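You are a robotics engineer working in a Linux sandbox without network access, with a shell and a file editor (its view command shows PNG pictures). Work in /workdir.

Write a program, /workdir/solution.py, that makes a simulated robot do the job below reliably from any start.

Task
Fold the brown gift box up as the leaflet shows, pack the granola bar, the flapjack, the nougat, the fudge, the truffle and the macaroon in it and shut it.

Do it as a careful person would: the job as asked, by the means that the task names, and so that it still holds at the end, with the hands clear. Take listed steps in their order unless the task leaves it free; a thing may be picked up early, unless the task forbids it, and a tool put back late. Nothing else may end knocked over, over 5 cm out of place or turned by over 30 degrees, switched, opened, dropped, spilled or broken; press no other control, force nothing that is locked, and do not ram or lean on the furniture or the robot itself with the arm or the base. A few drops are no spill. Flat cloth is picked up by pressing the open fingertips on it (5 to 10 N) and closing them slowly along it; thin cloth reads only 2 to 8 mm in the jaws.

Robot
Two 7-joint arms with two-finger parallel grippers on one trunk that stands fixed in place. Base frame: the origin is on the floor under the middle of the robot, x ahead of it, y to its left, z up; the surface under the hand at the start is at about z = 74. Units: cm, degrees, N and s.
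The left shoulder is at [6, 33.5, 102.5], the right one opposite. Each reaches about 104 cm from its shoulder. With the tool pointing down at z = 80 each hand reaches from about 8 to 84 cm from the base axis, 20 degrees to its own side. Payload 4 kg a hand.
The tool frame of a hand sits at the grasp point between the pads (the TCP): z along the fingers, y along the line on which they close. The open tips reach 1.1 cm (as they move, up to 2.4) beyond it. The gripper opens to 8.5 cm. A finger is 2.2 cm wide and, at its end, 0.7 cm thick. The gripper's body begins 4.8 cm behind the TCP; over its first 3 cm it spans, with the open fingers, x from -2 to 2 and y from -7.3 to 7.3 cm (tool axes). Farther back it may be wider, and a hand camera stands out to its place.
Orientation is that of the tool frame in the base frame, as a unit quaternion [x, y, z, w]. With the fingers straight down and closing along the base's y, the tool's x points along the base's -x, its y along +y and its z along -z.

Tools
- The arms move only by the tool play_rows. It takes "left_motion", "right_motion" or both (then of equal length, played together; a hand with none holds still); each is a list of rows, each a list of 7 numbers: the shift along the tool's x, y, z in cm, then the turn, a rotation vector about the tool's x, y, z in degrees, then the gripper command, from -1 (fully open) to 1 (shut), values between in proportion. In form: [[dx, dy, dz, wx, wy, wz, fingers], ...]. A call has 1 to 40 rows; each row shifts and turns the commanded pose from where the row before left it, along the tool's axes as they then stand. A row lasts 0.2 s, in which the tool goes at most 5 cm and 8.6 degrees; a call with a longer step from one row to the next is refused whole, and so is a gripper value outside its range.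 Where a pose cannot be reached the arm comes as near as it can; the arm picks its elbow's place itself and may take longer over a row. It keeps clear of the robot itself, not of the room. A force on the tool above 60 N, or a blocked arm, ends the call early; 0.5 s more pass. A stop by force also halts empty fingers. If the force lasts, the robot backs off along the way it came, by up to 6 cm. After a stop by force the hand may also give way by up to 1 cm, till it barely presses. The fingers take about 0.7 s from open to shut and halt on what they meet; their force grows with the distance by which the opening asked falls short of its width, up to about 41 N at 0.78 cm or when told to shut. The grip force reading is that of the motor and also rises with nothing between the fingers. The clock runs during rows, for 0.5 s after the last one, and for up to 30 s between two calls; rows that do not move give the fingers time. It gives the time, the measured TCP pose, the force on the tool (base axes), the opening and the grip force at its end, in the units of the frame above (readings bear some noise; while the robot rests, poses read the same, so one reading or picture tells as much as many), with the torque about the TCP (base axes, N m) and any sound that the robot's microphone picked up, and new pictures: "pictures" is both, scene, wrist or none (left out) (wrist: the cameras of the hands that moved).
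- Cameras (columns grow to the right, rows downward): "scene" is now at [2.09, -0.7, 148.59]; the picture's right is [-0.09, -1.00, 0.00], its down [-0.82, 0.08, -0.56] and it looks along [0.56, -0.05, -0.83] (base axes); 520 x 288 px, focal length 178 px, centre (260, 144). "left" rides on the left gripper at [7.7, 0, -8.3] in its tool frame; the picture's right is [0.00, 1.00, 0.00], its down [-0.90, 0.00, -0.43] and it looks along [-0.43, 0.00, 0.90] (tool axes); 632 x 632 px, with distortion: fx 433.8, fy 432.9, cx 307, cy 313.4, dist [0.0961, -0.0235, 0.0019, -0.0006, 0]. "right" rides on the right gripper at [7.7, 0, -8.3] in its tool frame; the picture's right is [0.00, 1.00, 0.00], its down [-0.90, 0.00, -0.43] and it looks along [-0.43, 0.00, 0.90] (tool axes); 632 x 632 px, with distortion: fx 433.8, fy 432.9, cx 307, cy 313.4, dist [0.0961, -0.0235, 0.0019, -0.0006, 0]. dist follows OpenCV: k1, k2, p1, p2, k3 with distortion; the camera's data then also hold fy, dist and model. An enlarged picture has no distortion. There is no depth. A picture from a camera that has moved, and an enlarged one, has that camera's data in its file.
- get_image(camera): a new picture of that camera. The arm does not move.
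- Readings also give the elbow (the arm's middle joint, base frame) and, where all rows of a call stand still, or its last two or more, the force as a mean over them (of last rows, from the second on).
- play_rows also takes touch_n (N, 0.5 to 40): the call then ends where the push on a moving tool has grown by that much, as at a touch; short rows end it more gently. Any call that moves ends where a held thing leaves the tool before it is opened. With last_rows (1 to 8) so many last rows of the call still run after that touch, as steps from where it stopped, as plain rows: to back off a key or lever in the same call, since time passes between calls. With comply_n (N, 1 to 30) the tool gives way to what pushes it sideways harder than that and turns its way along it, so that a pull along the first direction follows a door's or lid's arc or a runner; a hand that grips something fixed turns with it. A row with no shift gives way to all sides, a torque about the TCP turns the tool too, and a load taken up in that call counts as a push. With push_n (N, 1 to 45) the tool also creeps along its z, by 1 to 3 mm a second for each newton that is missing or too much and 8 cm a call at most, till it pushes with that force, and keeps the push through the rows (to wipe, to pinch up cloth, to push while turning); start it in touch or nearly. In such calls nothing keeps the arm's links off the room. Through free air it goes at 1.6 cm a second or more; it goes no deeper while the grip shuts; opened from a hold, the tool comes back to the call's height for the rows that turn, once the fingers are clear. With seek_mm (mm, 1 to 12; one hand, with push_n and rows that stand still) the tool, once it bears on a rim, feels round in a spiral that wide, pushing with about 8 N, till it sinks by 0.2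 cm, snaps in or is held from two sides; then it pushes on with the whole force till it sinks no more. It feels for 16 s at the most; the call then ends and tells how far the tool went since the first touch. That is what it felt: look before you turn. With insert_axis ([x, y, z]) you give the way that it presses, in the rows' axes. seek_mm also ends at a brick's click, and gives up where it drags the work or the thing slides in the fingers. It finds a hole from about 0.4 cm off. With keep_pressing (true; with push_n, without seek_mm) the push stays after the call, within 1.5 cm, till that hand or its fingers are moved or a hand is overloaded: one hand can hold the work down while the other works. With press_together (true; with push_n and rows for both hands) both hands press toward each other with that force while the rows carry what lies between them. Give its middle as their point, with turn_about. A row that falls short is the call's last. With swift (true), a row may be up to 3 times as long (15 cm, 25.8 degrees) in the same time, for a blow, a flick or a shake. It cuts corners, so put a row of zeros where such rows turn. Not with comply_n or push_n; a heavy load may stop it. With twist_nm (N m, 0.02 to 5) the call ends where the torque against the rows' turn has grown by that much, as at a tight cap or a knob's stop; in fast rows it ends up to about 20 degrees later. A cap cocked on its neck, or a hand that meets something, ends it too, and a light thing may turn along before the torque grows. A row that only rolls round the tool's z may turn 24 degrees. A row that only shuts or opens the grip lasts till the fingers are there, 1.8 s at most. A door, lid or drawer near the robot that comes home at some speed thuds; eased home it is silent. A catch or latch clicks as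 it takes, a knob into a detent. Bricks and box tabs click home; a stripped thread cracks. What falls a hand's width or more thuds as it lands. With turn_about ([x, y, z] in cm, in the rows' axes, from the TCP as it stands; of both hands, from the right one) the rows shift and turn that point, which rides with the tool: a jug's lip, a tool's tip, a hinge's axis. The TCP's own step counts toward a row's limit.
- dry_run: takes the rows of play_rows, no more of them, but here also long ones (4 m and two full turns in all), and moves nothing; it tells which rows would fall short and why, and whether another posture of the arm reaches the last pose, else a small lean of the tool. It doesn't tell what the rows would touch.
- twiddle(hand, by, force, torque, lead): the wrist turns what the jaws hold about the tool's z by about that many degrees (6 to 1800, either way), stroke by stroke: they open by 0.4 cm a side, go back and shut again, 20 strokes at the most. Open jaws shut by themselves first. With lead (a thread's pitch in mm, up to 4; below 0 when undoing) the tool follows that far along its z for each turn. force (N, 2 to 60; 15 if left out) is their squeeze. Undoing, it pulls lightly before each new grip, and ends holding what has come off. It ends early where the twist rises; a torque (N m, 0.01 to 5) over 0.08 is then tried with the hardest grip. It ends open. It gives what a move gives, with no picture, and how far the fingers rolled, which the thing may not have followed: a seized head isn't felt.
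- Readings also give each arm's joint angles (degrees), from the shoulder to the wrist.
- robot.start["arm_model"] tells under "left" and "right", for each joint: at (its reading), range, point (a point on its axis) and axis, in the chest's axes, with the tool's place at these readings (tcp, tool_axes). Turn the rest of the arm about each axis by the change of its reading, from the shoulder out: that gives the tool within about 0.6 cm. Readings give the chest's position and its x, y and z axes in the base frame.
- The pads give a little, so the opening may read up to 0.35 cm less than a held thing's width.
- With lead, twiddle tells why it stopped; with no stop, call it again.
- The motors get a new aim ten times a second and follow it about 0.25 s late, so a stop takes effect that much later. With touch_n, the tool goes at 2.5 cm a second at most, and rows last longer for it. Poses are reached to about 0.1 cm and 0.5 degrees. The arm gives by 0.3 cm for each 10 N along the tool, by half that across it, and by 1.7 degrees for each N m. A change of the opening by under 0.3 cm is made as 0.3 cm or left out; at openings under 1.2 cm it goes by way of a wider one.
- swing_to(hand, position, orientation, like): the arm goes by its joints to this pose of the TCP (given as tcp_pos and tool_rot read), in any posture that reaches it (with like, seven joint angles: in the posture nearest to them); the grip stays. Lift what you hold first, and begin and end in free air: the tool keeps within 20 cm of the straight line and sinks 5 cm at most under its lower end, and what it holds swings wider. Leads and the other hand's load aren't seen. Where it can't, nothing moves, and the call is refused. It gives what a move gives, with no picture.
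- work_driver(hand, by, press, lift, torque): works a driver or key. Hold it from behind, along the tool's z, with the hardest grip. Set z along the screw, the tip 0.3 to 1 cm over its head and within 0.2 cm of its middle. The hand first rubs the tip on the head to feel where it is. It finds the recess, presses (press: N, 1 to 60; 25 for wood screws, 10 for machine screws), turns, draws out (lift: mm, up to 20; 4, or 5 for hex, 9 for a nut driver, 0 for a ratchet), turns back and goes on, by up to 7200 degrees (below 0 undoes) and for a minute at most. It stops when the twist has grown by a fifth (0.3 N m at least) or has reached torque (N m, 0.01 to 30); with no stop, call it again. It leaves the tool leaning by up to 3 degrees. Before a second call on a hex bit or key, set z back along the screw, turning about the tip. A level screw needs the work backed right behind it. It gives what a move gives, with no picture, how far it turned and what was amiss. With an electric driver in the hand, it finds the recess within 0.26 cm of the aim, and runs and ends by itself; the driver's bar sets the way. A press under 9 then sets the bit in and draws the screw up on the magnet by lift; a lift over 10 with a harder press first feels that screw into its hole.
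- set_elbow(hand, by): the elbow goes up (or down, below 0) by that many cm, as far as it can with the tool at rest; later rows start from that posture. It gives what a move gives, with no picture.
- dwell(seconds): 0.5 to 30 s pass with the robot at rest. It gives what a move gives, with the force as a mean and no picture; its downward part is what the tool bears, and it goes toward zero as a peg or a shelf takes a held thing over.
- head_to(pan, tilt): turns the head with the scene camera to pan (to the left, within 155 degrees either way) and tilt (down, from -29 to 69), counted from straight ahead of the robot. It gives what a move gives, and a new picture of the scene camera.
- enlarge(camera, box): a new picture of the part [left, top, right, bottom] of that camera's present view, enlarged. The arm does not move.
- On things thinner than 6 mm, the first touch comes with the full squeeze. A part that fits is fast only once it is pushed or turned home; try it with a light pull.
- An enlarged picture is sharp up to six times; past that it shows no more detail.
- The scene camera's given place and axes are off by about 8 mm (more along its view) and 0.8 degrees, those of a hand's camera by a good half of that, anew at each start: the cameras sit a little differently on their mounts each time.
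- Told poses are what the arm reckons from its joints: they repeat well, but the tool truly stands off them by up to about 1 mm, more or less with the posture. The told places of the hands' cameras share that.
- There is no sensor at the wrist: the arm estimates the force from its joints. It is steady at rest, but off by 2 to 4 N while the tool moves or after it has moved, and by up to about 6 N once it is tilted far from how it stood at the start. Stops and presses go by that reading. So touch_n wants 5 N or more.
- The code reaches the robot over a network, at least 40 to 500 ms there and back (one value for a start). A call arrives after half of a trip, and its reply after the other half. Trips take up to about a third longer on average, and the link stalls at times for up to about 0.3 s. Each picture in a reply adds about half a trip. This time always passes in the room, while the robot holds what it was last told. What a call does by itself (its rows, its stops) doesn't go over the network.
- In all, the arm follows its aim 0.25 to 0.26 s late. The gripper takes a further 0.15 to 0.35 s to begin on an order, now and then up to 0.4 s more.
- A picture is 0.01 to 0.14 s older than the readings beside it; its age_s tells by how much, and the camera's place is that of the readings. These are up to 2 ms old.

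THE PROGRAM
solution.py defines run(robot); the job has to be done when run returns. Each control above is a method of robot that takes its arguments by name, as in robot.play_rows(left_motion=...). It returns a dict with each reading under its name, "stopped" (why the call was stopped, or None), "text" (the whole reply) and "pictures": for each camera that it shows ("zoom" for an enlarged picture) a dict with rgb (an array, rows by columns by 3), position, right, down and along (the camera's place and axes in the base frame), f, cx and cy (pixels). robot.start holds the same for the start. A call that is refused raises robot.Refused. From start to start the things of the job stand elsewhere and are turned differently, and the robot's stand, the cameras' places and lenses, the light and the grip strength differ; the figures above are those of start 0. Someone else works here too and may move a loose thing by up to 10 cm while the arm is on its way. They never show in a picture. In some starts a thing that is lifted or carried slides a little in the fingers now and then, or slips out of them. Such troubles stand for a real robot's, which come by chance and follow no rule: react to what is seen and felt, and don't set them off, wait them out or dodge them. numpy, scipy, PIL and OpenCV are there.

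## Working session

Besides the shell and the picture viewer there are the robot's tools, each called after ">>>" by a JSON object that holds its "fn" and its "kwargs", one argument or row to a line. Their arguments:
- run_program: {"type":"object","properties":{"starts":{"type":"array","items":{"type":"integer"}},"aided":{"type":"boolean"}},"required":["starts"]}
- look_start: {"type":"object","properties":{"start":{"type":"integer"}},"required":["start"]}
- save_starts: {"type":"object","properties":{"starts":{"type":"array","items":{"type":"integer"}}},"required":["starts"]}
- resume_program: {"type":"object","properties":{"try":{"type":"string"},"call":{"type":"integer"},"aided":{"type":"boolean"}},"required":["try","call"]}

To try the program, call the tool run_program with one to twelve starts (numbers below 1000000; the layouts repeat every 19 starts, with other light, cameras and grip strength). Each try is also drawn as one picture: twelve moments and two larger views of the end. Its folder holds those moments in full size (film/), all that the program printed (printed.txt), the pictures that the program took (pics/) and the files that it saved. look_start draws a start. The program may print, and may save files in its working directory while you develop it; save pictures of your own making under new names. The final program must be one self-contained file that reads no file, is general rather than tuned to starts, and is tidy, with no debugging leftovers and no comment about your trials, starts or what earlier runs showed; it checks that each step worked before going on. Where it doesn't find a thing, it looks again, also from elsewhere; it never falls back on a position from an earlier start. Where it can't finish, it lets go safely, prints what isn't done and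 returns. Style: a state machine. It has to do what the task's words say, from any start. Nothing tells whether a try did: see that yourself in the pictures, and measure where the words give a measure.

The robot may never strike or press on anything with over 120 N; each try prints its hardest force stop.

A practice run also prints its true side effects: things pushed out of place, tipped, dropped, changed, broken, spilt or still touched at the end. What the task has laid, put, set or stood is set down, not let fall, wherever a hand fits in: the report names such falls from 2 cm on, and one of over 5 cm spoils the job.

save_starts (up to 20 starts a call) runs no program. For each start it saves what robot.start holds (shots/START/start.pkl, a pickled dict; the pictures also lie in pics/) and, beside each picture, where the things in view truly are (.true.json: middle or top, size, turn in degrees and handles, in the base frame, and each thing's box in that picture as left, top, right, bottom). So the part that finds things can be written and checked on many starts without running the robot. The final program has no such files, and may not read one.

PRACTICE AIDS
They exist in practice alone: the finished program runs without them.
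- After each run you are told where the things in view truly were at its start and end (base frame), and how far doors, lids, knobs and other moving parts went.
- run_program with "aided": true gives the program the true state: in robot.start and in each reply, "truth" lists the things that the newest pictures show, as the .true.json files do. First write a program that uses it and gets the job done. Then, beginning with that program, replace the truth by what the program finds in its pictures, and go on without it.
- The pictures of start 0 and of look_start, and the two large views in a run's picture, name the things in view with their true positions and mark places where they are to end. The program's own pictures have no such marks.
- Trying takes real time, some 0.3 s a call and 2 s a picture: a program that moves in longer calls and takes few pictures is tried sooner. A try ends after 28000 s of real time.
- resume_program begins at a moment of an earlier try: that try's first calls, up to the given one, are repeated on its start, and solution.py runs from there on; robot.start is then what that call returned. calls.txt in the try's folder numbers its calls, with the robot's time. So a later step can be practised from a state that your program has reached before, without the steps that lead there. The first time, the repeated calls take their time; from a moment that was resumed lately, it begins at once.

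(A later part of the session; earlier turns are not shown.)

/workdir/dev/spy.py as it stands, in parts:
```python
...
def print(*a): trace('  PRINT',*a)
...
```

>>> {"fn": "resume_program", "kwargs": {
  "try": "072_start140",
  "call": 354,
  "aided": false
}}

```text
start 140: the program ran to its end; ended at 683 s after 0 calls; force stops 0; side effects: gift truffle broken; gift truffle is still touched; picture: runs/073_start140/film.png
truly, at the start (base frame, cm): brown gift box middle [43.5, -13.4, 74.1], turned 21.0 degrees; granola bar middle [61.6, 13.8, 74.8], turned 173.0 degrees; brown gift box inside top [43.4, -13.2, 74.3], turned 21.0 degrees; flapjack middle [70.0, 8.1, 74.9], turned -94.0 degrees; nougat middle [67.0, -21.7, 75.0], turned -147.0 degrees; fudge middle [72.2, -28.0, 75.0], turned 168.0 degrees; truffle middle [67.6, -40.1, 75.1], turned -121.0 degrees; macaroon middle [60.4, -5.7, 75.1], turned 63.0 degrees; brown gift box right lid wing middle [45.2, 9.8, 74.1], turned to 0.0 degrees (shut 90.0, open 0.0); brown gift box right back ear middle [49.9, 0.4, 74.1], turned to 0.0 degrees (shut 90.0, open 0.0); brown gift box inner wall middle [49.3, -28.3, 74.1], turned to 0.0 degrees (shut 90.0, open 0.0); brown gift box wall top middle [48.3, -25.8, 74.1], turned to -0.0 degrees (shut 90.0, open 0.0); brown gift box front wall middle [47.3, -23.2, 74.1], turned to -0.0 degrees (shut 90.0, open 0.0); brown gift box lid middle [36.0, 5.8, 74.1], turned to -0.0 degrees (shut 90.0, open 0.0); brown gift box left front ear middle [37.1, -27.4, 74.1], turned to -0.0 degrees (shut 90.0, open 0.0); brown gift box back wall middle [39.6, -3.5, 74.1], turned to -0.0 degrees (shut 90.0, open 0.0)
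truly, at the end (base frame, cm): brown gift box middle [43.8, -15.0, 74.1], turned 0.0 degrees; granola bar middle [40.4, -15.2, 75.1], turned 90.0 degrees; brown gift box inside top [43.8, -14.8, 74.3], turned 0.0 degrees; flapjack middle [46.8, -10.9, 75.2], turned -180.0 degrees; nougat middle [47.2, -15.3, 75.3], turned -90.0 degrees; fudge middle [40.6, -10.7, 75.3], turned -89.0 degrees; truffle middle [67.6, -40.2, 75.1], turned -121.0 degrees; macaroon middle [60.4, -5.7, 75.1], turned 63.0 degrees; brown gift box right side middle [52.5, -15.0, 76.6], turned to 88.9 degrees (shut 90.0, open 0.0); brown gift box wall top middle [43.8, -22.9, 79.0], turned to 83.9 degrees (shut 90.0, open 0.0); brown gift box inner wall middle [43.8, -22.5, 76.7], turned to 95.2 degrees (shut 90.0, open 0.0); brown gift box lid flap middle [43.8, 8.5, 88.3], turned to 68.7 degrees (shut 90.0, open 0.0); gift box leaflet middle [88.4, -13.6, 87.3], turned -86.0 degrees; brown gift box right back ear middle [49.8, -7.1, 76.6], turned to 87.9 degrees (shut 90.0, open 0.0); brown gift box lid middle [43.8, 3.0, 81.8], turned to 0.1 degrees (shut 90.0, open 0.0); brown gift box right lid wing middle [51.9, 2.1, 83.4], turned to 93.5 degrees (shut 90.0, open 0.0)
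truly, parts that move: brown gift box right lid wing turns from 90 (shut) to 0 (open) degrees: 0 at the start, 0 to 158.6 on the way, 93.5 at the end; brown gift box right back ear turns from 90 (shut) to 0 (open) degrees: 0 at the start, -27.9 to 151.3 on the way, 87.9 at the end; brown gift box inner wall turns from 90 (shut) to 0 (open) degrees: 0 at the start, 0 to 120.6 on the way, 95.2 at the end; brown gift box wall top turns from 90 (shut) to 0 (open) degrees: -0 at the start, -0 to 84 on the way, 83.9 at the end; brown gift box front wall turns from 90 (shut) to 0 (open) degrees: -0 at the start, -0 to 91.5 on the way, 89.4 at the end; brown gift box lid turns from 90 (shut) to 0 (open) degrees: -0 at the start, -1.3 to 9.2 on the way, 0.1 at the end; brown gift box left front ear turns from 90 (shut) to 0 (open) degrees: -0 at the start, -58.7 to 152.3 on the way, 89.6 at the end; brown gift box back wall turns from 90 (shut) to 0 (open) degrees: -0 at the start, -0 to 37.7 on the way, 37.7 at the end
left [45.04, 37.91, 100.56] [1.0, 0.0, 0.002, 0.0] 0.0 31.3
right [67.8, -40.16, 76.88] [1.0, 0.004, 0.001, 0.003] 3.04 6.6
time_s: 682.6
left_tcp_pos: [45.04, 37.91, 100.56]
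left_tool_rot: [1.0, 0.0, 0.002, 0.0]
left_wrist_force: [1.3, -0.8, 0.2]
left_mean force: [1.26, -0.77, 0.23]
left_moment: [0.29, 0.14, 0.05]
left_opening: 0.0
left_finger_force: 31.3
left_joint angles: [21.4, 15.2, 36.9, 99.2, -9.8, 68.6, 18.1]
left_elbow: [16.9, 29.41, 143.02]
right_tcp_pos: [67.8, -40.16, 76.88]
right_tool_rot: [1.0, 0.004, 0.001, 0.003]
right_wrist_force: [-0.7, 1.2, 2.7]
right_mean force: [-0.66, 1.19, 2.66]
right_moment: [-0.38, -0.56, -0.17]
right_opening: 3.04
right_finger_force: 6.6
right_joint angles: [14.9, 65.5, 50
```

```bash
cd /workdir && cp tmp/solution_071.py solution.py
```

```text
(no output)
```

```bash
cd /workdir; cat dev/x7.py | head -60; cat > solution.py <<'F'
def run(robot):
    t=robot.start['time_s']; out=[robot.start['right_opening']]
    w=2.9
    r=robot.play_rows(right_motion=[[0,0,0.01,0,0,0,1-2*w/8.5]])
    for i in range(22):
        out.append(f"{r.get('time_s',0)-t:.1f}:{r.get('right_opening')}/{r.get('right_finger_force')}")
        r=robot.get_image(camera='scene')
    print(*out)
F
```

```text
def prepare():
    def steps(self,states):
        arms,sc=self.arms,self.scene; R=SPY._r
        sc.overview(); T=dict(SPY.fresh); f=open('grips.txt','w')
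        for name,way in (('granola bar',-1),('nougat',-1),('macaroon',-1),('flapjack',1),('fudge',1),('truffle',1)):
            w=SWEETS[name].size[0]-.1*SWEETS[name].cupped
            for again in range(3):
                sc.find_sweets(list(SWEETS)); T.update(SPY.fresh); k=T[name]; hand=HANDS[int(k['centre'][1]<0)]
                place=Frame(*k['centre'][:2],k['yaw'])
                g=min((Grip(hand,w,heading(t),0,2.4) for t in ((90,270) if name in('granola bar','nougat','flapjack') else (0,90,180,270))),key=lambda g:abs(wrap(azimuth(g.pose(place).rot[:,0])-azimuth(place.origin-SHOULDER[hand]))))
                self.packer.go(hand,raised(g.opened(place),3.4)); arms.wait(1); sc.hand_view(hand)
                if name in SPY.fresh and np.linalg.norm(np.subtract(SPY.fresh[name]['centre'],k['centre']))<.3: break
                self.packer.withdraw()
            arms.feel_down(hand,g.opened(place))
            def grip(v): return R.play_rows(**{hand+'_motion':[[0,0,0,0,0,0,1-2*v/8.5]]*3})
            out=[]; base=[]
            for sq in (np.arange(.42,0,-.01) if way<0 else np.arange(0,.45,.01)):
                t=grip(w+2.4)['time_s']; r=grip(w-sq); t=r['time_s']-t
                o,F=r[hand+'_opening'],r[hand+'_finger_force']
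                out.append((round(float(sq),2),round(float(o-(w-sq)),2),F,round(t,1),bool(r['stopped'])))
                if r['stopped'] or F>19: break
            _print(json.dumps([name,hand,way,out]),file=f,flush=True)
            arms.reading=grip(w+2.4); arms.aim[hand]=arms.measured(hand); self.packer.withdraw()
    Job.step_through=steps
```

>>> {"fn": "resume_program", "kwargs": {
  "try": "072_start140",
  "call": 353,
  "aided": false
}}

```text
start 140: the program ran to its end; ended at 689 s after 23 calls; force stops 0; side effects: gift truffle broken; gift truffle is still touched; picture: runs/074_start140/film.png
truly, at the start (base frame, cm): brown gift box middle [43.5, -13.4, 74.1], turned 21.0 degrees; granola bar middle [61.6, 13.8, 74.8], turned 173.0 degrees; brown gift box inside top [43.4, -13.2, 74.3], turned 21.0 degrees; flapjack middle [70.0, 8.1, 74.9], turned -94.0 degrees; nougat middle [67.0, -21.7, 75.0], turned -147.0 degrees; fudge middle [72.2, -28.0, 75.0], turned 168.0 degrees; truffle middle [67.6, -40.1, 75.1], turned -121.0 degrees; macaroon middle [60.4, -5.7, 75.1], turned 63.0 degrees; brown gift box right lid wing middle [45.2, 9.8, 74.1], turned to 0.0 degrees (shut 90.0, open 0.0); brown gift box right back ear middle [49.9, 0.4, 74.1], turned to 0.0 degrees (shut 90.0, open 0.0); brown gift box inner wall middle [49.3, -28.3, 74.1], turned to 0.0 degrees (shut 90.0, open 0.0); brown gift box wall top middle [48.3, -25.8, 74.1], turned to -0.0 degrees (shut 90.0, open 0.0); brown gift box front wall middle [47.3, -23.2, 74.1], turned to -0.0 degrees (shut 90.0, open 0.0); brown gift box lid middle [36.0, 5.8, 74.1], turned to -0.0 degrees (shut 90.0, open 0.0); brown gift box left front ear middle [37.1,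 -27.4, 74.1], turned to -0.0 degrees (shut 90.0, open 0.0); brown gift box back wall middle [39.6, -3.5, 74.1], turned to -0.0 degrees (shut 90.0, open 0.0)
truly, at the end (base frame, cm): brown gift box middle [43.8, -15.0, 74.1], turned 0.0 degrees; granola bar middle [40.4, -15.2, 75.1], turned 90.0 degrees; brown gift box inside top [43.8, -14.8, 74.3], turned 0.0 degrees; flapjack middle [46.8, -10.9, 75.2], turned -180.0 degrees; nougat middle [47.2, -15.3, 75.3], turned -90.0 degrees; fudge middle [40.6, -10.7, 75.3], turned -89.0 degrees; truffle middle [67.6, -40.2, 75.1], turned -121.0 degrees; macaroon middle [60.4, -5.7, 75.1], turned 63.0 degrees; brown gift box right side middle [52.5, -15.0, 76.6], turned to 88.9 degrees (shut 90.0, open 0.0); brown gift box wall top middle [43.8, -22.9, 79.0], turned to 83.9 degrees (shut 90.0, open 0.0); brown gift box inner wall middle [43.8, -22.5, 76.7], turned to 95.2 degrees (shut 90.0, open 0.0); brown gift box lid flap middle [43.8, 8.5, 88.3], turned to 68.7 degrees (shut 90.0, open 0.0); gift box leaflet middle [88.4, -13.6, 87.3], turned -86.0 degrees; brown gift box right back ear middle [49.8, -7.1, 76.6], turned to 87.9 degrees (shut 90.0, open 0.0); brown gift box lid middle [43.8, 3.0, 81.8], turned to 0.1 degrees (shut 90.0, open 0.0); brown gift box right lid wing middle [51.9, 2.1, 83.4], turned to 93.5 degrees (shut 90.0, open 0.0)
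truly, parts that move: brown gift box right lid wing turns from 90 (shut) to 0 (open) degrees: 0 at the start, 0 to 158.6 on the way, 93.5 at the end; brown gift box right back ear turns from 90 (shut) to 0 (open) degrees: 0 at the start, -27.9 to 151.3 on the way, 87.9 at the end; brown gift box inner wall turns from 90 (shut) to 0 (open) degrees: 0 at the start, 0 to 120.6 on the way, 95.2 at the end; brown gift box wall top turns from 90 (shut) to 0 (open) degrees: -0 at the start, -0 to 84 on the way, 83.9 at the end; brown gift box front wall turns from 90 (shut) to 0 (open) degrees: -0 at the start, -0 to 91.5 on the way, 89.4 at the end; brown gift box lid turns from 90 (shut) to 0 (open) degrees: -0 at the start, -1.3 to 9.2 on the way, 0.1 at the end; brown gift box left front ear turns from 90 (shut) to 0 (open) degrees: -0 at the start, -58.7 to 152.3 on the way, 89.6 at the end; brown gift box back wall turns from 90 (shut) to 0 (open) degrees: -0 at the start, -0 to 37.7 on the way, 37.7 at the end
5.84 2.0:3.04/6.1 -680.7:None/None -680.7:None/None -680.7:None/None -680.7:None/None -680.7:None/None -680.7:None/None -680.7:None/None -680.7:None/None -680.7:None/None -680.7:None/None -680.7:None/None -680.7:None/None -680.7:None/None -680.7:None/None -680.7:None/None -680.7:None/None -680.7:None/None -680.7:None/None -680.7:None/None -680.7:None/None -680.7:None/None
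```

```bash
cd /workdir && cp tmp/solution_071.py solution.py
```

```text
(no output)
```

```bash
cd /workdir; sed -i 's/if w<3.1:/if w<3.6:/' dev/gr; dev/gr "[2.8,0]"
```

```text
(no output)
```

>>> {"fn": "resume_program", "kwargs": {
  "try": "072_start140",
  "call": 353,
  "aided": false
}}

```text
start 140: the program ran to its end; ended at 684 s after 2 calls; force stops 0; side effects: gift truffle broken; gift truffle is still touched; picture: runs/075_start140/film.png
truly, at the start (base frame, cm): brown gift box middle [43.5, -13.4, 74.1], turned 21.0 degrees; granola bar middle [61.6, 13.8, 74.8], turned 173.0 degrees; brown gift box inside top [43.4, -13.2, 74.3], turned 21.0 degrees; flapjack middle [70.0, 8.1, 74.9], turned -94.0 degrees; nougat middle [67.0, -21.7, 75.0], turned -147.0 degrees; fudge middle [72.2, -28.0, 75.0], turned 168.0 degrees; truffle middle [67.6, -40.1, 75.1], turned -121.0 degrees; macaroon middle [60.4, -5.7, 75.1], turned 63.0 degrees; brown gift box right lid wing middle [45.2, 9.8, 74.1], turned to 0.0 degrees (shut 90.0, open 0.0); brown gift box right back ear middle [49.9, 0.4, 74.1], turned to 0.0 degrees (shut 90.0, open 0.0); brown gift box inner wall middle [49.3, -28.3, 74.1], turned to 0.0 degrees (shut 90.0, open 0.0); brown gift box wall top middle [48.3, -25.8, 74.1], turned to -0.0 degrees (shut 90.0, open 0.0); brown gift box front wall middle [47.3, -23.2, 74.1], turned to -0.0 degrees (shut 90.0, open 0.0); brown gift box lid middle [36.0, 5.8, 74.1], turned to -0.0 degrees (shut 90.0, open 0.0); brown gift box left front ear middle [37.1, -27.4, 74.1], turned to -0.0 degrees (shut 90.0, open 0.0); brown gift box back wall middle [39.6, -3.5, 74.1], turned to -0.0 degrees (shut 90.0, open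 0.0)
truly, at the end (base frame, cm): brown gift box middle [43.8, -15.0, 74.1], turned 0.0 degrees; granola bar middle [40.4, -15.2, 75.1], turned 90.0 degrees; brown gift box inside top [43.8, -14.8, 74.3], turned 0.0 degrees; flapjack middle [46.8, -10.9, 75.2], turned -180.0 degrees; nougat middle [47.2, -15.3, 75.3], turned -90.0 degrees; fudge middle [40.6, -10.7, 75.3], turned -89.0 degrees; truffle middle [67.6, -40.1, 75.1], turned -121.0 degrees; macaroon middle [60.4, -5.7, 75.1], turned 63.0 degrees; brown gift box right side middle [52.5, -15.0, 76.6], turned to 88.9 degrees (shut 90.0, open 0.0); brown gift box wall top middle [43.8, -22.9, 79.0], turned to 83.9 degrees (shut 90.0, open 0.0); brown gift box inner wall middle [43.8, -22.5, 76.7], turned to 95.2 degrees (shut 90.0, open 0.0); brown gift box lid flap middle [43.8, 8.5, 88.3], turned to 68.7 degrees (shut 90.0, open 0.0); gift box leaflet middle [88.4, -13.6, 87.3], turned -86.0 degrees; brown gift box lid middle [43.8, 3.0, 81.8], turned to 0.1 degrees (shut 90.0, open 0.0); brown gift box right lid wing middle [51.9, 2.1, 83.4], turned to 93.5 degrees (shut 90.0, open 0.0); brown gift box left lid wing middle [35.7, 2.1, 83.4], turned to 92.5 degrees (shut 90.0, open 0.0)
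truly, parts that move: brown gift box right lid wing turns from 90 (shut) to 0 (open) degrees: 0 at the start, 0 to 93.5 on the way, 93.5 at the end; brown gift box right back ear turns from 90 (shut) to 0 (open) degrees: 0 at the start, 0 to 0 on the way, 0 at the end; brown gift box inner wall turns from 90 (shut) to 0 (open) degrees: 0 at the start, 0 to 95.2 on the way, 95.2 at the end; brown gift box wall top turns from 90 (shut) to 0 (open) degrees: -0 at the start, -0 to 83.9 on the way, 83.9 at the end; brown gift box front wall turns from 90 (shut) to 0 (open) degrees: -0 at the start, -0 to -0 on the way, -0 at the end; brown gift box lid turns from 90 (shut) to 0 (open) degrees: -0 at the start, -0 to 0.1 on the way, 0.1 at the end; brown gift box left front ear turns from 90 (shut) to 0 (open) degrees: -0 at the start, -0 to -0 on the way, -0 at the end; brown gift box back wall turns from 90 (shut) to 0 (open) degrees: -0 at the start, -0 to -0 on the way, -0 at the end
5.84 2.8:3.0/7(2.4) 0:3.0/6(1.1)
```

```bash
cd /workdir; dev/gr "[2.7,0]"
```

```text
(no output)
```

>>> {"fn": "resume_program", "kwargs": {
  "try": "072_start140",
  "call": 353,
  "aided": false
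}}

```text
start 140: the program ran to its end; ended at 684 s after 2 calls; force stops 0; side effects: gift truffle broken; gift truffle is still touched; picture: runs/076_start140/film.png
truly, at the start (base frame, cm): brown gift box middle [43.5, -13.4, 74.1], turned 21.0 degrees; granola bar middle [61.6, 13.8, 74.8], turned 173.0 degrees; brown gift box inside top [43.4, -13.2, 74.3], turned 21.0 degrees; flapjack middle [70.0, 8.1, 74.9], turned -94.0 degrees; nougat middle [67.0, -21.7, 75.0], turned -147.0 degrees; fudge middle [72.2, -28.0, 75.0], turned 168.0 degrees; truffle middle [67.6, -40.1, 75.1], turned -121.0 degrees; macaroon middle [60.4, -5.7, 75.1], turned 63.0 degrees; brown gift box right lid wing middle [45.2, 9.8, 74.1], turned to 0.0 degrees (shut 90.0, open 0.0); brown gift box right back ear middle [49.9, 0.4, 74.1], turned to 0.0 degrees (shut 90.0, open 0.0); brown gift box inner wall middle [49.3, -28.3, 74.1], turned to 0.0 degrees (shut 90.0, open 0.0); brown gift box wall top middle [48.3, -25.8, 74.1], turned to -0.0 degrees (shut 90.0, open 0.0); brown gift box front wall middle [47.3, -23.2, 74.1], turned to -0.0 degrees (shut 90.0, open 0.0); brown gift box lid middle [36.0, 5.8, 74.1], turned to -0.0 degrees (shut 90.0, open 0.0); brown gift box left front ear middle [37.1, -27.4, 74.1], turned to -0.0 degrees (shut 90.0, open 0.0); brown gift box back wall middle [39.6, -3.5, 74.1], turned to -0.0 degrees (shut 90.0, open 0.0)
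truly, at the end (base frame, cm): brown gift box middle [43.8, -15.0, 74.1], turned 0.0 degrees; granola bar middle [40.4, -15.2, 75.1], turned 90.0 degrees; brown gift box inside top [43.8, -14.8, 74.3], turned 0.0 degrees; flapjack middle [46.8, -10.9, 75.2], turned -180.0 degrees; nougat middle [47.2, -15.3, 75.3], turned -90.0 degrees; fudge middle [40.6, -10.7, 75.3], turned -89.0 degrees; truffle middle [67.6, -40.1, 75.1], turned -121.0 degrees; macaroon middle [60.4, -5.7, 75.1], turned 63.0 degrees; brown gift box right side middle [52.5, -15.0, 76.6], turned to 88.9 degrees (shut 90.0, open 0.0); brown gift box wall top middle [43.8, -22.9, 79.0], turned to 83.9 degrees (shut 90.0, open 0.0); brown gift box inner wall middle [43.8, -22.5, 76.7], turned to 95.2 degrees (shut 90.0, open 0.0); brown gift box lid flap middle [43.8, 8.5, 88.3], turned to 68.7 degrees (shut 90.0, open 0.0); gift box leaflet middle [88.4, -13.6, 87.3], turned -86.0 degrees; brown gift box lid middle [43.8, 3.0, 81.8], turned to 0.1 degrees (shut 90.0, open 0.0); brown gift box right lid wing middle [51.9, 2.1, 83.4], turned to 93.5 degrees (shut 90.0, open 0.0); brown gift box left lid wing middle [35.7, 2.1, 83.4], turned to 92.5 degrees (shut 90.0, open 0.0)
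truly, parts that move: brown gift box right lid wing turns from 90 (shut) to 0 (open) degrees: 0 at the start, 0 to 93.5 on the way, 93.5 at the end; brown gift box right back ear turns from 90 (shut) to 0 (open) degrees: 0 at the start, 0 to 0 on the way, 0 at the end; brown gift box inner wall turns from 90 (shut) to 0 (open) degrees: 0 at the start, 0 to 95.2 on the way, 95.2 at the end; brown gift box wall top turns from 90 (shut) to 0 (open) degrees: -0 at the start, -0 to 83.9 on the way, 83.9 at the end; brown gift box front wall turns from 90 (shut) to 0 (open) degrees: -0 at the start, -0 to -0 on the way, -0 at the end; brown gift box lid turns from 90 (shut) to 0 (open) degrees: -0 at the start, -0 to 0.1 on the way, 0.1 at the end; brown gift box left front ear turns from 90 (shut) to 0 (open) degrees: -0 at the start, -0 to -0 on the way, -0 at the end; brown gift box back wall turns from 90 (shut) to 0 (open) degrees: -0 at the start, -0 to -0 on the way, -0 at the end
5.84 2.7:2.96/10(2.4) 0:2.96/9(1.1)
```

```bash
cd /workdir && dev/gr "[3.46,5.8,3.44,5.8,3.42,5.8,3.40,5.8,3.38,5.8,3.36,5.8,3.34,5.8,3.32,5.8,3.30,5.8,3.28,5.8,3.26,5.8,3.24,5.8,3.22,5.8,3.2]"
```

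```text
(no output)
```

>>> {"fn": "resume_program", "kwargs": {
  "try": "072_start140",
  "call": 353,
  "aided": false
}}

```text
start 140: the program ran to its end; ended at 729 s after 27 calls; force stops 0; side effects: gift truffle broken; picture: runs/077_start140/film.png
truly, at the start (base frame, cm): brown gift box middle [43.5, -13.4, 74.1], turned 21.0 degrees; granola bar middle [61.6, 13.8, 74.8], turned 173.0 degrees; brown gift box inside top [43.4, -13.2, 74.3], turned 21.0 degrees; flapjack middle [70.0, 8.1, 74.9], turned -94.0 degrees; nougat middle [67.0, -21.7, 75.0], turned -147.0 degrees; fudge middle [72.2, -28.0, 75.0], turned 168.0 degrees; truffle middle [67.6, -40.1, 75.1], turned -121.0 degrees; macaroon middle [60.4, -5.7, 75.1], turned 63.0 degrees; brown gift box right lid wing middle [45.2, 9.8, 74.1], turned to 0.0 degrees (shut 90.0, open 0.0); brown gift box right back ear middle [49.9, 0.4, 74.1], turned to 0.0 degrees (shut 90.0, open 0.0); brown gift box inner wall middle [49.3, -28.3, 74.1], turned to 0.0 degrees (shut 90.0, open 0.0); brown gift box wall top middle [48.3, -25.8, 74.1], turned to -0.0 degrees (shut 90.0, open 0.0); brown gift box front wall middle [47.3, -23.2, 74.1], turned to -0.0 degrees (shut 90.0, open 0.0); brown gift box lid middle [36.0, 5.8, 74.1], turned to -0.0 degrees (shut 90.0, open 0.0); brown gift box left front ear middle [37.1, -27.4, 74.1], turned to -0.0 degrees (shut 90.0, open 0.0); brown gift box back wall middle [39.6, -3.5, 74.1], turned to -0.0 degrees (shut 90.0, open 0.0)
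truly, at the end (base frame, cm): brown gift box middle [43.8, -15.0, 74.1], turned 0.0 degrees; granola bar middle [40.4, -15.2, 75.1], turned 90.0 degrees; brown gift box inside top [43.8, -14.8, 74.3], turned 0.0 degrees; flapjack middle [46.8, -10.9, 75.2], turned -180.0 degrees; nougat middle [47.2, -15.3, 75.3], turned -90.0 degrees; fudge middle [40.6, -10.7, 75.3], turned -89.0 degrees; truffle middle [67.6, -40.1, 75.1], turned -121.0 degrees; macaroon middle [60.4, -5.7, 75.1], turned 63.0 degrees; brown gift box right side middle [52.5, -15.0, 76.6], turned to 88.9 degrees (shut 90.0, open 0.0); brown gift box wall top middle [43.8, -22.9, 79.0], turned to 83.9 degrees (shut 90.0, open 0.0); brown gift box inner wall middle [43.8, -22.5, 76.7], turned to 95.2 degrees (shut 90.0, open 0.0); brown gift box lid flap middle [43.8, 8.5, 88.3], turned to 68.7 degrees (shut 90.0, open 0.0); gift box leaflet middle [88.4, -13.6, 87.3], turned -86.0 degrees; brown gift box lid middle [43.8, 3.0, 81.8], turned to 0.1 degrees (shut 90.0, open 0.0); brown gift box right lid wing middle [51.9, 2.1, 83.4], turned to 93.5 degrees (shut 90.0, open 0.0); brown gift box left lid wing middle [35.7, 2.1, 83.4], turned to 92.5 degrees (shut 90.0, open 0.0)
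truly, parts that move: brown gift box right lid wing turns from 90 (shut) to 0 (open) degrees: 0 at the start, 0 to 93.5 on the way, 93.5 at the end; brown gift box right back ear turns from 90 (shut) to 0 (open) degrees: 0 at the start, 0 to 0 on the way, 0 at the end; brown gift box inner wall turns from 90 (shut) to 0 (open) degrees: 0 at the start, 0 to 95.2 on the way, 95.2 at the end; brown gift box wall top turns from 90 (shut) to 0 (open) degrees: -0 at the start, -0 to 83.9 on the way, 83.9 at the end; brown gift box front wall turns from 90 (shut) to 0 (open) degrees: -0 at the start, -0 to -0 on the way, -0 at the end; brown gift box lid turns from 90 (shut) to 0 (open) degrees: -0 at the start, -0 to 0.1 on the way, 0.1 at the end; brown gift box left front ear turns from 90 (shut) to 0 (open) degrees: -0 at the start, -0 to -0 on the way, -0 at the end; brown gift box back wall turns from 90 (shut) to 0 (open) degrees: -0 at the start, -0 to -0 on the way, -0 at the end
5.84 3.46:3.48/1(1.7) 3.44:3.48/0(1.7) 3.42:3.48/1(1.6) 3.4:3.45/2(1.7) 3.38:3.45/0(1.8) 3.36:3.41/1(1.9) 3.34:3.41/0(2.2)S 3.32:3.28/0(1.7) 3.3:3.28/0(1.7) 3.28:3.28/0(1.6) 3.26:3.28/0(1.7) 3.24:3.28/0(1.9) 3.22:3.2/0(1.7) 3.2:3.2/0(1.9)
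```

```bash
cd /workdir && cp tmp/solution_071.py solution.py; ls runs/06[6-8]*/grips.txt; for f in runs/067_*/grips.txt; do echo $f; python - "$f" <<'P'
import sys,json
for l in open(sys.argv[1]):
    n,h,w,o=json.loads(l)
    if n in('truffle',): print(n,h,' '.join(f"{a}:{b}/{F:.0f}({t})"+'S'*s for a,b,F,t,s in o))
P
done 2>&1 | cut -c1-900
```

```text
runs/067_start100/grips.txt
runs/067_start104/grips.txt
runs/067_start113/grips.txt
runs/067_start49/grips.txt
runs/068_start105/grips.txt
runs/068_start110/grips.txt
runs/068_start113/grips.txt
runs/068_start117/grips.txt
runs/068_start118/grips.txt
runs/068_start49/grips.txt
runs/067_start100/grips.txt
truffle right 0.0:0.04/2(1.9) 0.01:0.05/0(2.0) 0.02:0.1/1(1.9) 0.03:0.07/1(2.2) 0.04:-0.03/5(2.7) 0.05:0.02/0(2.5)S
runs/067_start104/grips.txt
truffle right 0.0:0.06/0(1.9) 0.01:0.11/1(1.9) 0.02:0.08/1(1.9) 0.03:0.09/1(2.0) 0.04:0.02/2(2.0) 0.05:-0.01/0(2.2)S
runs/067_start113/grips.txt
truffle right 0.0:0.05/1(1.8) 0.01:0.09/0(1.7) 0.02:0.07/1(1.6) 0.03:0.08/2(1.8) 0.04:0.09/2(1.8) 0.05:0.1/2(1.8) 0.06:0.05/2(1.8) 0.07:0.03/0(2.2)S
runs/067_start49/grips.txt
truffle right 0.0:0.08/0(1.6) 0.01:0.04/1(1.6) 0.02:0.1/1(1.6) 0.03:0.06/1(1.6) 0.04:0.23/1(1.9)S
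```

```bash
cd /workdir; dev/gr "[6.5,5.8,2.9,5.8,2.9,5.8,2.9,5.8,2.9]"
```

```text
(no output)
```

>>> {"fn": "resume_program", "kwargs": {
  "try": "072_start140",
  "call": 353,
  "aided": false
}}

```text
start 140: the program ran to its end; ended at 698 s after 9 calls; force stops 0; side effects: gift truffle broken; picture: runs/078_start140/film.png
truly, at the start (base frame, cm): brown gift box middle [43.5, -13.4, 74.1], turned 21.0 degrees; granola bar middle [61.6, 13.8, 74.8], turned 173.0 degrees; brown gift box inside top [43.4, -13.2, 74.3], turned 21.0 degrees; flapjack middle [70.0, 8.1, 74.9], turned -94.0 degrees; nougat middle [67.0, -21.7, 75.0], turned -147.0 degrees; fudge middle [72.2, -28.0, 75.0], turned 168.0 degrees; truffle middle [67.6, -40.1, 75.1], turned -121.0 degrees; macaroon middle [60.4, -5.7, 75.1], turned 63.0 degrees; brown gift box right lid wing middle [45.2, 9.8, 74.1], turned to 0.0 degrees (shut 90.0, open 0.0); brown gift box right back ear middle [49.9, 0.4, 74.1], turned to 0.0 degrees (shut 90.0, open 0.0); brown gift box inner wall middle [49.3, -28.3, 74.1], turned to 0.0 degrees (shut 90.0, open 0.0); brown gift box wall top middle [48.3, -25.8, 74.1], turned to -0.0 degrees (shut 90.0, open 0.0); brown gift box front wall middle [47.3, -23.2, 74.1], turned to -0.0 degrees (shut 90.0, open 0.0); brown gift box lid middle [36.0, 5.8, 74.1], turned to -0.0 degrees (shut 90.0, open 0.0); brown gift box left front ear middle [37.1, -27.4, 74.1], turned to -0.0 degrees (shut 90.0, open 0.0); brown gift box back wall middle [39.6, -3.5, 74.1], turned to -0.0 degrees (shut 90.0, open 0.0)
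truly, at the end (base frame, cm): brown gift box middle [43.8, -15.0, 74.1], turned 0.0 degrees; granola bar middle [40.4, -15.2, 75.1], turned 90.0 degrees; brown gift box inside top [43.8, -14.8, 74.3], turned 0.0 degrees; flapjack middle [46.8, -10.9, 75.2], turned -180.0 degrees; nougat middle [47.2, -15.3, 75.3], turned -90.0 degrees; fudge middle [40.6, -10.7, 75.3], turned -89.0 degrees; truffle middle [67.6, -40.1, 75.1], turned -121.0 degrees; macaroon middle [60.4, -5.7, 75.1], turned 63.0 degrees; brown gift box right side middle [52.5, -15.0, 76.6], turned to 88.9 degrees (shut 90.0, open 0.0); brown gift box wall top middle [43.8, -22.9, 79.0], turned to 83.9 degrees (shut 90.0, open 0.0); brown gift box inner wall middle [43.8, -22.5, 76.7], turned to 95.2 degrees (shut 90.0, open 0.0); brown gift box lid flap middle [43.8, 8.5, 88.3], turned to 68.7 degrees (shut 90.0, open 0.0); gift box leaflet middle [88.4, -13.6, 87.3], turned -86.0 degrees; brown gift box lid middle [43.8, 3.0, 81.8], turned to 0.1 degrees (shut 90.0, open 0.0); brown gift box right lid wing middle [51.9, 2.1, 83.4], turned to 93.5 degrees (shut 90.0, open 0.0); brown gift box left lid wing middle [35.7, 2.1, 83.4], turned to 92.5 degrees (shut 90.0, open 0.0)
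truly, parts that move: brown gift box right lid wing turns from 90 (shut) to 0 (open) degrees: 0 at the start, 0 to 93.5 on the way, 93.5 at the end; brown gift box right back ear turns from 90 (shut) to 0 (open) degrees: 0 at the start, 0 to 0 on the way, 0 at the end; brown gift box inner wall turns from 90 (shut) to 0 (open) degrees: 0 at the start, 0 to 95.2 on the way, 95.2 at the end; brown gift box wall top turns from 90 (shut) to 0 (open) degrees: -0 at the start, -0 to 83.9 on the way, 83.9 at the end; brown gift box front wall turns from 90 (shut) to 0 (open) degrees: -0 at the start, -0 to -0 on the way, -0 at the end; brown gift box lid turns from 90 (shut) to 0 (open) degrees: -0 at the start, -0 to 0.1 on the way, 0.1 at the end; brown gift box left front ear turns from 90 (shut) to 0 (open) degrees: -0 at the start, -0 to -0 on the way, -0 at the end; brown gift box back wall turns from 90 (shut) to 0 (open) degrees: -0 at the start, -0 to -0 on the way, -0 at the end
5.84 2.9:2.96/0(2.5)S 2.9:2.96/0(1.9) 2.9:2.96/0(1.9) 2.9:2.96/0(1.9)
```

```bash
cd /workdir && cat > solution.py <<'F'
import numpy as np
def run(robot):
    t=robot.start['time_s']; out=[robot.start['right_opening']]
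    ws=[4.6,4.0,3.7,3.6,3.5,3.4,3.3,3.2,3.1,3.0,2.9,2.9]
    r=robot.play_rows(right_motion=[[0,0,0.002*(-1)**i,0,0,0,1-2*w/8.5] for i,w in enumerate(ws)])
    print(r['time_s']-t,r['right_opening'],r['right_finger_force'],r['stopped'])
    print('\n'.join(l for l in r['text'].splitlines() if not l.startswith(('left_','right_','chest','head'))))
F
```

```text
(no output)
```

>>> {"fn": "resume_program", "kwargs": {
  "try": "072_start140",
  "call": 353,
  "aided": false
}}

```text
start 140: the program ran to its end; ended at 684 s after 1 calls; force stops 0; side effects: gift truffle is still touched; picture: runs/079_start140/film.png
truly, at the start (base frame, cm): brown gift box middle [43.5, -13.4, 74.1], turned 21.0 degrees; granola bar middle [61.6, 13.8, 74.8], turned 173.0 degrees; brown gift box inside top [43.4, -13.2, 74.3], turned 21.0 degrees; flapjack middle [70.0, 8.1, 74.9], turned -94.0 degrees; nougat middle [67.0, -21.7, 75.0], turned -147.0 degrees; fudge middle [72.2, -28.0, 75.0], turned 168.0 degrees; truffle middle [67.6, -40.1, 75.1], turned -121.0 degrees; macaroon middle [60.4, -5.7, 75.1], turned 63.0 degrees; brown gift box right lid wing middle [45.2, 9.8, 74.1], turned to 0.0 degrees (shut 90.0, open 0.0); brown gift box right back ear middle [49.9, 0.4, 74.1], turned to 0.0 degrees (shut 90.0, open 0.0); brown gift box inner wall middle [49.3, -28.3, 74.1], turned to 0.0 degrees (shut 90.0, open 0.0); brown gift box wall top middle [48.3, -25.8, 74.1], turned to -0.0 degrees (shut 90.0, open 0.0); brown gift box front wall middle [47.3, -23.2, 74.1], turned to -0.0 degrees (shut 90.0, open 0.0); brown gift box lid middle [36.0, 5.8, 74.1], turned to -0.0 degrees (shut 90.0, open 0.0); brown gift box left front ear middle [37.1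, -27.4, 74.1], turned to -0.0 degrees (shut 90.0, open 0.0); brown gift box back wall middle [39.6, -3.5, 74.1], turned to -0.0 degrees (shut 90.0, open 0.0)
truly, at the end (base frame, cm): brown gift box middle [43.8, -15.0, 74.1], turned 0.0 degrees; granola bar middle [40.4, -15.2, 75.1], turned 90.0 degrees; brown gift box inside top [43.8, -14.8, 74.3], turned 0.0 degrees; flapjack middle [46.8, -10.9, 75.2], turned -180.0 degrees; nougat middle [47.2, -15.3, 75.3], turned -90.0 degrees; fudge middle [40.6, -10.7, 75.3], turned -89.0 degrees; truffle middle [67.6, -40.1, 75.1], turned -121.0 degrees; macaroon middle [60.4, -5.7, 75.1], turned 63.0 degrees; brown gift box right side middle [52.5, -15.0, 76.6], turned to 88.9 degrees (shut 90.0, open 0.0); brown gift box wall top middle [43.8, -22.9, 79.0], turned to 83.9 degrees (shut 90.0, open 0.0); brown gift box inner wall middle [43.8, -22.5, 76.7], turned to 95.2 degrees (shut 90.0, open 0.0); brown gift box lid flap middle [43.8, 8.5, 88.3], turned to 68.7 degrees (shut 90.0, open 0.0); gift box leaflet middle [88.4, -13.6, 87.3], turned -86.0 degrees; brown gift box lid middle [43.8, 3.0, 81.8], turned to 0.1 degrees (shut 90.0, open 0.0); brown gift box right lid wing middle [51.9, 2.1, 83.4], turned to 93.5 degrees (shut 90.0, open 0.0); brown gift box left lid wing middle [35.7, 2.1, 83.4], turned to 92.5 degrees (shut 90.0, open 0.0)
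truly, parts that move: brown gift box right lid wing turns from 90 (shut) to 0 (open) degrees: 0 at the start, 0 to 93.5 on the way, 93.5 at the end; brown gift box right back ear turns from 90 (shut) to 0 (open) degrees: 0 at the start, 0 to 0 on the way, 0 at the end; brown gift box inner wall turns from 90 (shut) to 0 (open) degrees: 0 at the start, 0 to 95.2 on the way, 95.2 at the end; brown gift box wall top turns from 90 (shut) to 0 (open) degrees: -0 at the start, -0 to 83.9 on the way, 83.9 at the end; brown gift box front wall turns from 90 (shut) to 0 (open) degrees: -0 at the start, -0 to -0 on the way, -0 at the end; brown gift box lid turns from 90 (shut) to 0 (open) degrees: -0 at the start, -0 to 0.1 on the way, 0.1 at the end; brown gift box left front ear turns from 90 (shut) to 0 (open) degrees: -0 at the start, -0 to -0 on the way, -0 at the end; brown gift box back wall turns from 90 (shut) to 0 (open) degrees: -0 at the start, -0 to -0 on the way, -0 at the end
3.2999999999999545 3.16 11.9 None
time_s: 684.0
right joints allow a turn about the tool's z of: [220.0, -190.0]
```

```bash
cd /workdir && cp tmp/solution_071.py solution.py; for f in runs/067_*/grips.txt; do echo $f; python - "$f" <<'P'
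import sys,json
for l in open(sys.argv[1]):
    n,h,w,o=json.loads(l)
    if n in('nougat','macaroon'): print(n,h,' '.join(f"{a}:{b}/{F:.0f}({t})"+'S'*s for a,b,F,t,s in o))
P
done 2>&1 | cut -c1-900
```

```text
runs/067_start100/grips.txt
nougat left 0.42:0.31/13(2.2) 0.41:0.3/13(2.4) 0.4:0.29/11(2.7) 0.39:0.28/13(2.1) 0.38:0.27/11(2.7) 0.37:0.26/10(2.1) 0.36:0.25/10(2.5) 0.35:0.24/10(2.2) 0.34:0.23/10(2.6) 0.33:0.26/8(2.0) 0.32:0.25/7(2.0) 0.31:0.24/8(2.0) 0.3:0.23/8(1.9) 0.29:0.22/8(2.0) 0.28:0.21/8(2.2) 0.27:0.2/8(2.9) 0.26:0.19/5(2.2) 0.25:0.18/8(2.0) 0.24:0.17/5(2.2) 0.23:0.16/8(2.4) 0.22:0.15/5(2.0) 0.21:0.14/4(2.2) 0.2:0.17/4(2.2) 0.19:0.16/3(2.0) 0.18:0.15/3(2.2) 0.17:0.14/3(2.0) 0.16:0.13/3(2.0) 0.15:0.12/4(1.9) 0.14:0.11/4(2.0) 0.13:0.1/1(1.9) 0.12:0.09/2(2.0) 0.11:0.08/1(2.2) 0.1:0.07/2(2.1) 0.09:0.06/1(2.1) 0.08:0.09/1(2.1) 0.07:0.04/2(2.0) 0.06:0.07/1(2.1) 0.05:0.06/1(2.1) 0.04:0.05/0(2.2) 0.03:0.04/0(2.0) 0.02:0.03/0(2.0) 0.01:0.02/0(2.0)
macaroon right 0.42:0.35/14(2.2) 0.41:0.34/13(2.5) 0.4:0.33/12(2.7) 0.39:0.32/10(2.7) 0.38:0.31/10(2.7) 0.37:0.3/10(2.8) 0.36:0.29/10(2.2) 0.35:0.28/10(2.8) 0.34:0.27/9(2.6) 0.33:0.3/8(2.2) 0.32:0.29/8(2.1) 0.31:0.28/7(2.0) 0.3:0.27/7(2.2) 0.29:0.26/7(2.2) 0.28:0.25/8(2.2) 0.27:0.24/7(2.2) 0.26:0.23/7(2.4) 0.25:0.18/8(2.0) 0.24:0.21/6(2.0) 0.23:0.2/7(1.9) 0.22:0.22/5(2.2) 0.21:0.18/7(2.4) 0.2:0.2/5(2.1) 0.19:0.56/0(2.7) 0.18:0.11/2(2.1) 0.17:0.1/2(2.8)S
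runs/067_start104/grips.txt
nougat right 0.42:0.3/10(2.0) 0.41:0.29/10(2.9) 0.4:0.28/9(2.4) 0.39:0.27/10(2.4) 0.38:0.26/7(2.0) 0.37:0.29/7(1.8) 0.36:0.28/7(1.9) 0.35:0.27/7(2.0) 0.34:0.26/7(1.8) 0.33:0.25/7(2.4) 0.32:0.24/7(1.8) 0.31:0.23/7(1.8) 0.3:0.22/7(2.0) 0.29:0.17/12(2.3) 0.28:0.2/5(1.9) 0.27:0.19/6(1.8) 0.26:0.18/5(2.0) 0.25:0.17/6(2.5) 0.24:0.16/4(1.8) 0.23:0.15/4(1.9) 0.22:0.14/3(1.8) 0.21:0.13/3(1.9) 0.2:0.12/3(1.9) 0.19:0.11/4(1.9) 0.18:0.1/4(1.8) 0.17:0.09/3(1.7) 0.16:0.12/3(1.8) 0.15:0.11/4(1.8) 0.14:0.32/2(2.3)S
macaroon right 0.42:0.33/9(2.0) 0.41:0.32/10(2.5) 0.4:0.31/8(2.1) 0.39:0.3/8(2.0) 0.38:0.29/9(2.3) 0.37:0.28/8(1.9) 0.36:0.27/8(1.9) 0.35:0.26/7(2.2) 0.34:0.25/7(1.8) 0.33:0.24/7(1.8) 0.32:0.23/7(1.9) 0.31:0.22/7(1.8) 0.3:0.21/7(1.8) 0.29:0.23/6(1.8) 0.28:0.22/6(1.7) 0.27:0.18/7(2.3) 0.26:0.2/4(1.9) 0.25:0.19/6(2.4) 0.24:0.18/5(2.0) 0.23:0.17/6(2.2) 0.22:0.16/4(2.0) 0.21:0.19/4(1.8) 0.2:0.18/4(1.7) 0.19:0.17/4(2.0) 0.18:0.16/3(1.7) 0.17:0.15/3(2.0) 0.16:0.14/4(2.0) 0.15:0.13/4(1.9) 0.14:0.12/3(1.7) 0.13:0.11/4(2.2) 0.12:0.1/4(1.8) 0.11:0.09/4(1.8) 0.1:0.2/0(2.5)S
runs/067_start113/grips.txt
nougat right 0.42:0.31/15(2.3) 0.41:0.24/13(2.5) 0.4:0.23/13(1.6) 0.39:0.28/12(2.3) 0.38:0.27/11(2.4) 0.37:0.26/11(1.9) 0.36:0.25/11(2.3) 0.35:0.18/12(2.1) 0.34:0.23/9(2.5) 0.33:0.22/9(2.3) 0.32:0.21/10(2.5) 0.31:0.2/9(2.1) 0.3:0.19/9(2.0) 0.29:0.18/9(2.0) 0.28:0.17/9(1.6) 0.27:0.16/8(1.7) 0.26:0.15/8(1.8) 0.25:0.17/5(1.8) 0.24:-0.04/0(2.8)S
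macaroon right 0.42:0.27/12(1.8) 0.41:0.26/11(2.3) 0.4:0.25/11(2.4) 0.39:0.24/9(2.0) 0.38:0.23/11(2.3) 0.37:0.22/10(2.2) 0.36:0.24/10(2.3) 0.35:0.23/9(2.1) 0.34:0.22/8(2.5) 0.33:0.18/10(2.1) 0.32:0.17/10(1.6) 0.31:0.16/4(2.3) 0.3:0.15/4(1.6) 0.29:0.14/4(1.6) 0.28:0.13/4(1.8) 0.27:0.12/4(1.9) 0.26:0.11/4(1.8) 0.25:0.3/1(2.3)S
runs/067_start49/grips.txt
nougat right 0.42:0.29/11(2.0) 0.41:0.28/10(2.4) 0.4:0.27/11(2.0) 0.39:0.26/11(1.6) 0.38:0.25/11(1.6) 0.37:0.24/10(2.7) 0.36:0.23/9(1.8) 0.35:0.22/10(2.3) 0.34:0.21/7(2.3) 0.33:0.25/7(2.1) 0.32:0.24/7(2.3) 0.31:0.23/8(2.1) 0.3:0.22/7(2.1) 0.29:0.16/8(1.8) 0.28:0.15/8(2.2) 0.27:0.19/6(2.0) 0.26:0.18/6(1.7) 0.25:0.17/6(2.0) 0.24:0.16/6(1.6) 0.23:0.15/6(1.8) 0.22:0.14/4(1.8) 0.21:0.05/24(2.7)S
macaroon right 0.42:0.34/12(1.8) 0.41:0.33/10(1.8) 0.4:0.32/11(2.3) 0.39:0.31/11(2.2) 0.38:0.3/10(2.5) 0.37:0.29/10(2.0) 0.36:0.31/9(2.3) 0.35:0.3/8(1.8) 0.34:0.29/9(2.3) 0.33:0.28/9(2.1) 0.32:0.27/8(2.0) 0.31:0.26/9(2.3) 0.3:0.25/7(1.8) 0.29:0.24/7(2.1) 0.28:0.23/7(2.3) 0.27:0.22/7(2.3) 0.26:0.21/7(2.3) 0.25:0.25/6(2.1) 0.24:0.19/6(1.7) 0.23:0.18/7(2.0) 0.22:0.22/6(2.3) 0.21:0.21/6(2.3) 0.2:0.2/6(2.4) 0.19:0.19/5(1.6) 0.18:0.18/5(1.8) 0.17:0.17/6(1.5) 0.16:0.16/4(1.8) 0.15:0.15/5(2.0) 0.14:0.14/3(1.6) 0.13:0.08/14(2.4)S
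```

```bash
cd /workdir; cat > solution.py <<'F'
import numpy as np
def run(robot):
    def g(w): return robot.play_rows(right_motion=[[0,0,0,0,0,0,1-2*w/8.5]]*2)
    for w in (3.6,3.54,3.5,3.48,3.46,3.44,3.42,3.40,3.38):
        g(5.0); r=g(w); rs=[r]+[robot.dwell(seconds=.5) for i in range(6)]
        print(w,sorted({r['right_opening'] for r in rs}),*[r['right_finger_force'] for r in rs])
F
```

```text
(no output)
```

>>> {"fn": "resume_program", "kwargs": {
  "try": "072_start140",
  "call": 353,
  "aided": false
}}

```text
start 140: the program ran to its end; ended at 771 s after 72 calls; force stops 0; side effects: gift truffle is still touched; picture: runs/080_start140/film.png
truly, at the start (base frame, cm): brown gift box middle [43.5, -13.4, 74.1], turned 21.0 degrees; granola bar middle [61.6, 13.8, 74.8], turned 173.0 degrees; brown gift box inside top [43.4, -13.2, 74.3], turned 21.0 degrees; flapjack middle [70.0, 8.1, 74.9], turned -94.0 degrees; nougat middle [67.0, -21.7, 75.0], turned -147.0 degrees; fudge middle [72.2, -28.0, 75.0], turned 168.0 degrees; truffle middle [67.6, -40.1, 75.1], turned -121.0 degrees; macaroon middle [60.4, -5.7, 75.1], turned 63.0 degrees; brown gift box right lid wing middle [45.2, 9.8, 74.1], turned to 0.0 degrees (shut 90.0, open 0.0); brown gift box right back ear middle [49.9, 0.4, 74.1], turned to 0.0 degrees (shut 90.0, open 0.0); brown gift box inner wall middle [49.3, -28.3, 74.1], turned to 0.0 degrees (shut 90.0, open 0.0); brown gift box wall top middle [48.3, -25.8, 74.1], turned to -0.0 degrees (shut 90.0, open 0.0); brown gift box front wall middle [47.3, -23.2, 74.1], turned to -0.0 degrees (shut 90.0, open 0.0); brown gift box lid middle [36.0, 5.8, 74.1], turned to -0.0 degrees (shut 90.0, open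 0.0); brown gift box left front ear middle [37.1, -27.4, 74.1], turned to -0.0 degrees (shut 90.0, open 0.0); brown gift box back wall middle [39.6, -3.5, 74.1], turned to -0.0 degrees (shut 90.0, open 0.0)
truly, at the end (base frame, cm): brown gift box middle [43.8, -15.0, 74.1], turned 0.0 degrees; granola bar middle [40.4, -15.2, 75.1], turned 90.0 degrees; brown gift box inside top [43.8, -14.8, 74.3], turned 0.0 degrees; flapjack middle [46.8, -10.9, 75.2], turned -180.0 degrees; nougat middle [47.2, -15.3, 75.3], turned -90.0 degrees; fudge middle [40.6, -10.7, 75.3], turned -89.0 degrees; truffle middle [67.6, -40.1, 75.1], turned -121.0 degrees; macaroon middle [60.4, -5.7, 75.1], turned 63.0 degrees; brown gift box right side middle [52.5, -15.0, 76.6], turned to 88.9 degrees (shut 90.0, open 0.0); brown gift box wall top middle [43.8, -22.9, 79.0], turned to 83.9 degrees (shut 90.0, open 0.0); brown gift box inner wall middle [43.8, -22.5, 76.7], turned to 95.2 degrees (shut 90.0, open 0.0); brown gift box lid flap middle [43.8, 8.5, 88.3], turned to 68.7 degrees (shut 90.0, open 0.0); gift box leaflet middle [88.4, -13.6, 87.3], turned -86.0 degrees; brown gift box lid middle [43.8, 3.0, 81.8], turned to 0.1 degrees (shut 90.0, open 0.0); brown gift box right lid wing middle [51.9, 2.1, 83.4], turned to 93.5 degrees (shut 90.0, open 0.0); brown gift box left lid wing middle [35.7, 2.1, 83.4], turned to 92.5 degrees (shut 90.0, open 0.0)
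truly, parts that move: brown gift box right lid wing turns from 90 (shut) to 0 (open) degrees: 0 at the start, 0 to 93.5 on the way, 93.5 at the end; brown gift box right back ear turns from 90 (shut) to 0 (open) degrees: 0 at the start, 0 to 0 on the way, 0 at the end; brown gift box inner wall turns from 90 (shut) to 0 (open) degrees: 0 at the start, 0 to 95.2 on the way, 95.2 at the end; brown gift box wall top turns from 90 (shut) to 0 (open) degrees: -0 at the start, -0 to 83.9 on the way, 83.9 at the end; brown gift box front wall turns from 90 (shut) to 0 (open) degrees: -0 at the start, -0 to -0 on the way, -0 at the end; brown gift box lid turns from 90 (shut) to 0 (open) degrees: -0 at the start, -0 to 0.1 on the way, 0.1 at the end; brown gift box left front ear turns from 90 (shut) to 0 (open) degrees: -0 at the start, -0 to -0 on the way, -0 at the end; brown gift box back wall turns from 90 (shut) to 0 (open) degrees: -0 at the start, -0 to -0 on the way, -0 at the end
3.6 [3.64] 0.1 0.1 0.1 0.0 0.0 0.1 0.0
3.54 [3.52] 0.1 0.2 0.0 0.0 0.1 0.0 0.1
3.5 [3.52] 0.0 0.1 0.0 0.0 0.0 0.1 0.1
3.48 [3.52] 0.1 0.0 0.2 0.1 0.0 0.1 0.0
3.46 [3.48] 0.9 1.0 0.5 0.3 0.4 0.5 0.3
3.44 [3.48] 0.7 0.8 0.4 0.7 0.6 0.1 0.3
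3.42 [3.48] 0.4 0.4 0.4 0.8 0.6 0.5 0.3
3.4 [3.45] 1.1 1.1 1.2 1.5 1.3 1.2 1.5
3.38 [3.45] 1.2 0.7 1.3 0.6 0.8 1.4 0.5
```

```bash
cd /workdir && cat > solution.py <<'F'
import numpy as np
def run(robot):
    def g(w,dz=0,n=2): return robot.play_rows(right_motion=[[0,0,dz/n,0,0,0,1-2*w/8.5]]*n)
    def s(r): return f"{r['right_tcp_pos'][2]} {r['right_opening']}/{r['right_finger_force']} fz{r['right_wrist_force'][2]}"+'S'*bool(r['stopped'])
    g(5.8,-2,4); w=3.3
    print(s(g(w)))
    print(*[s(g(w,.25,2)) for i in range(8)],sep=' | ')
    print(s(robot.dwell(seconds=3)))
    print(s(g(w,-3,4)))
F
```

```text
(no output)
```

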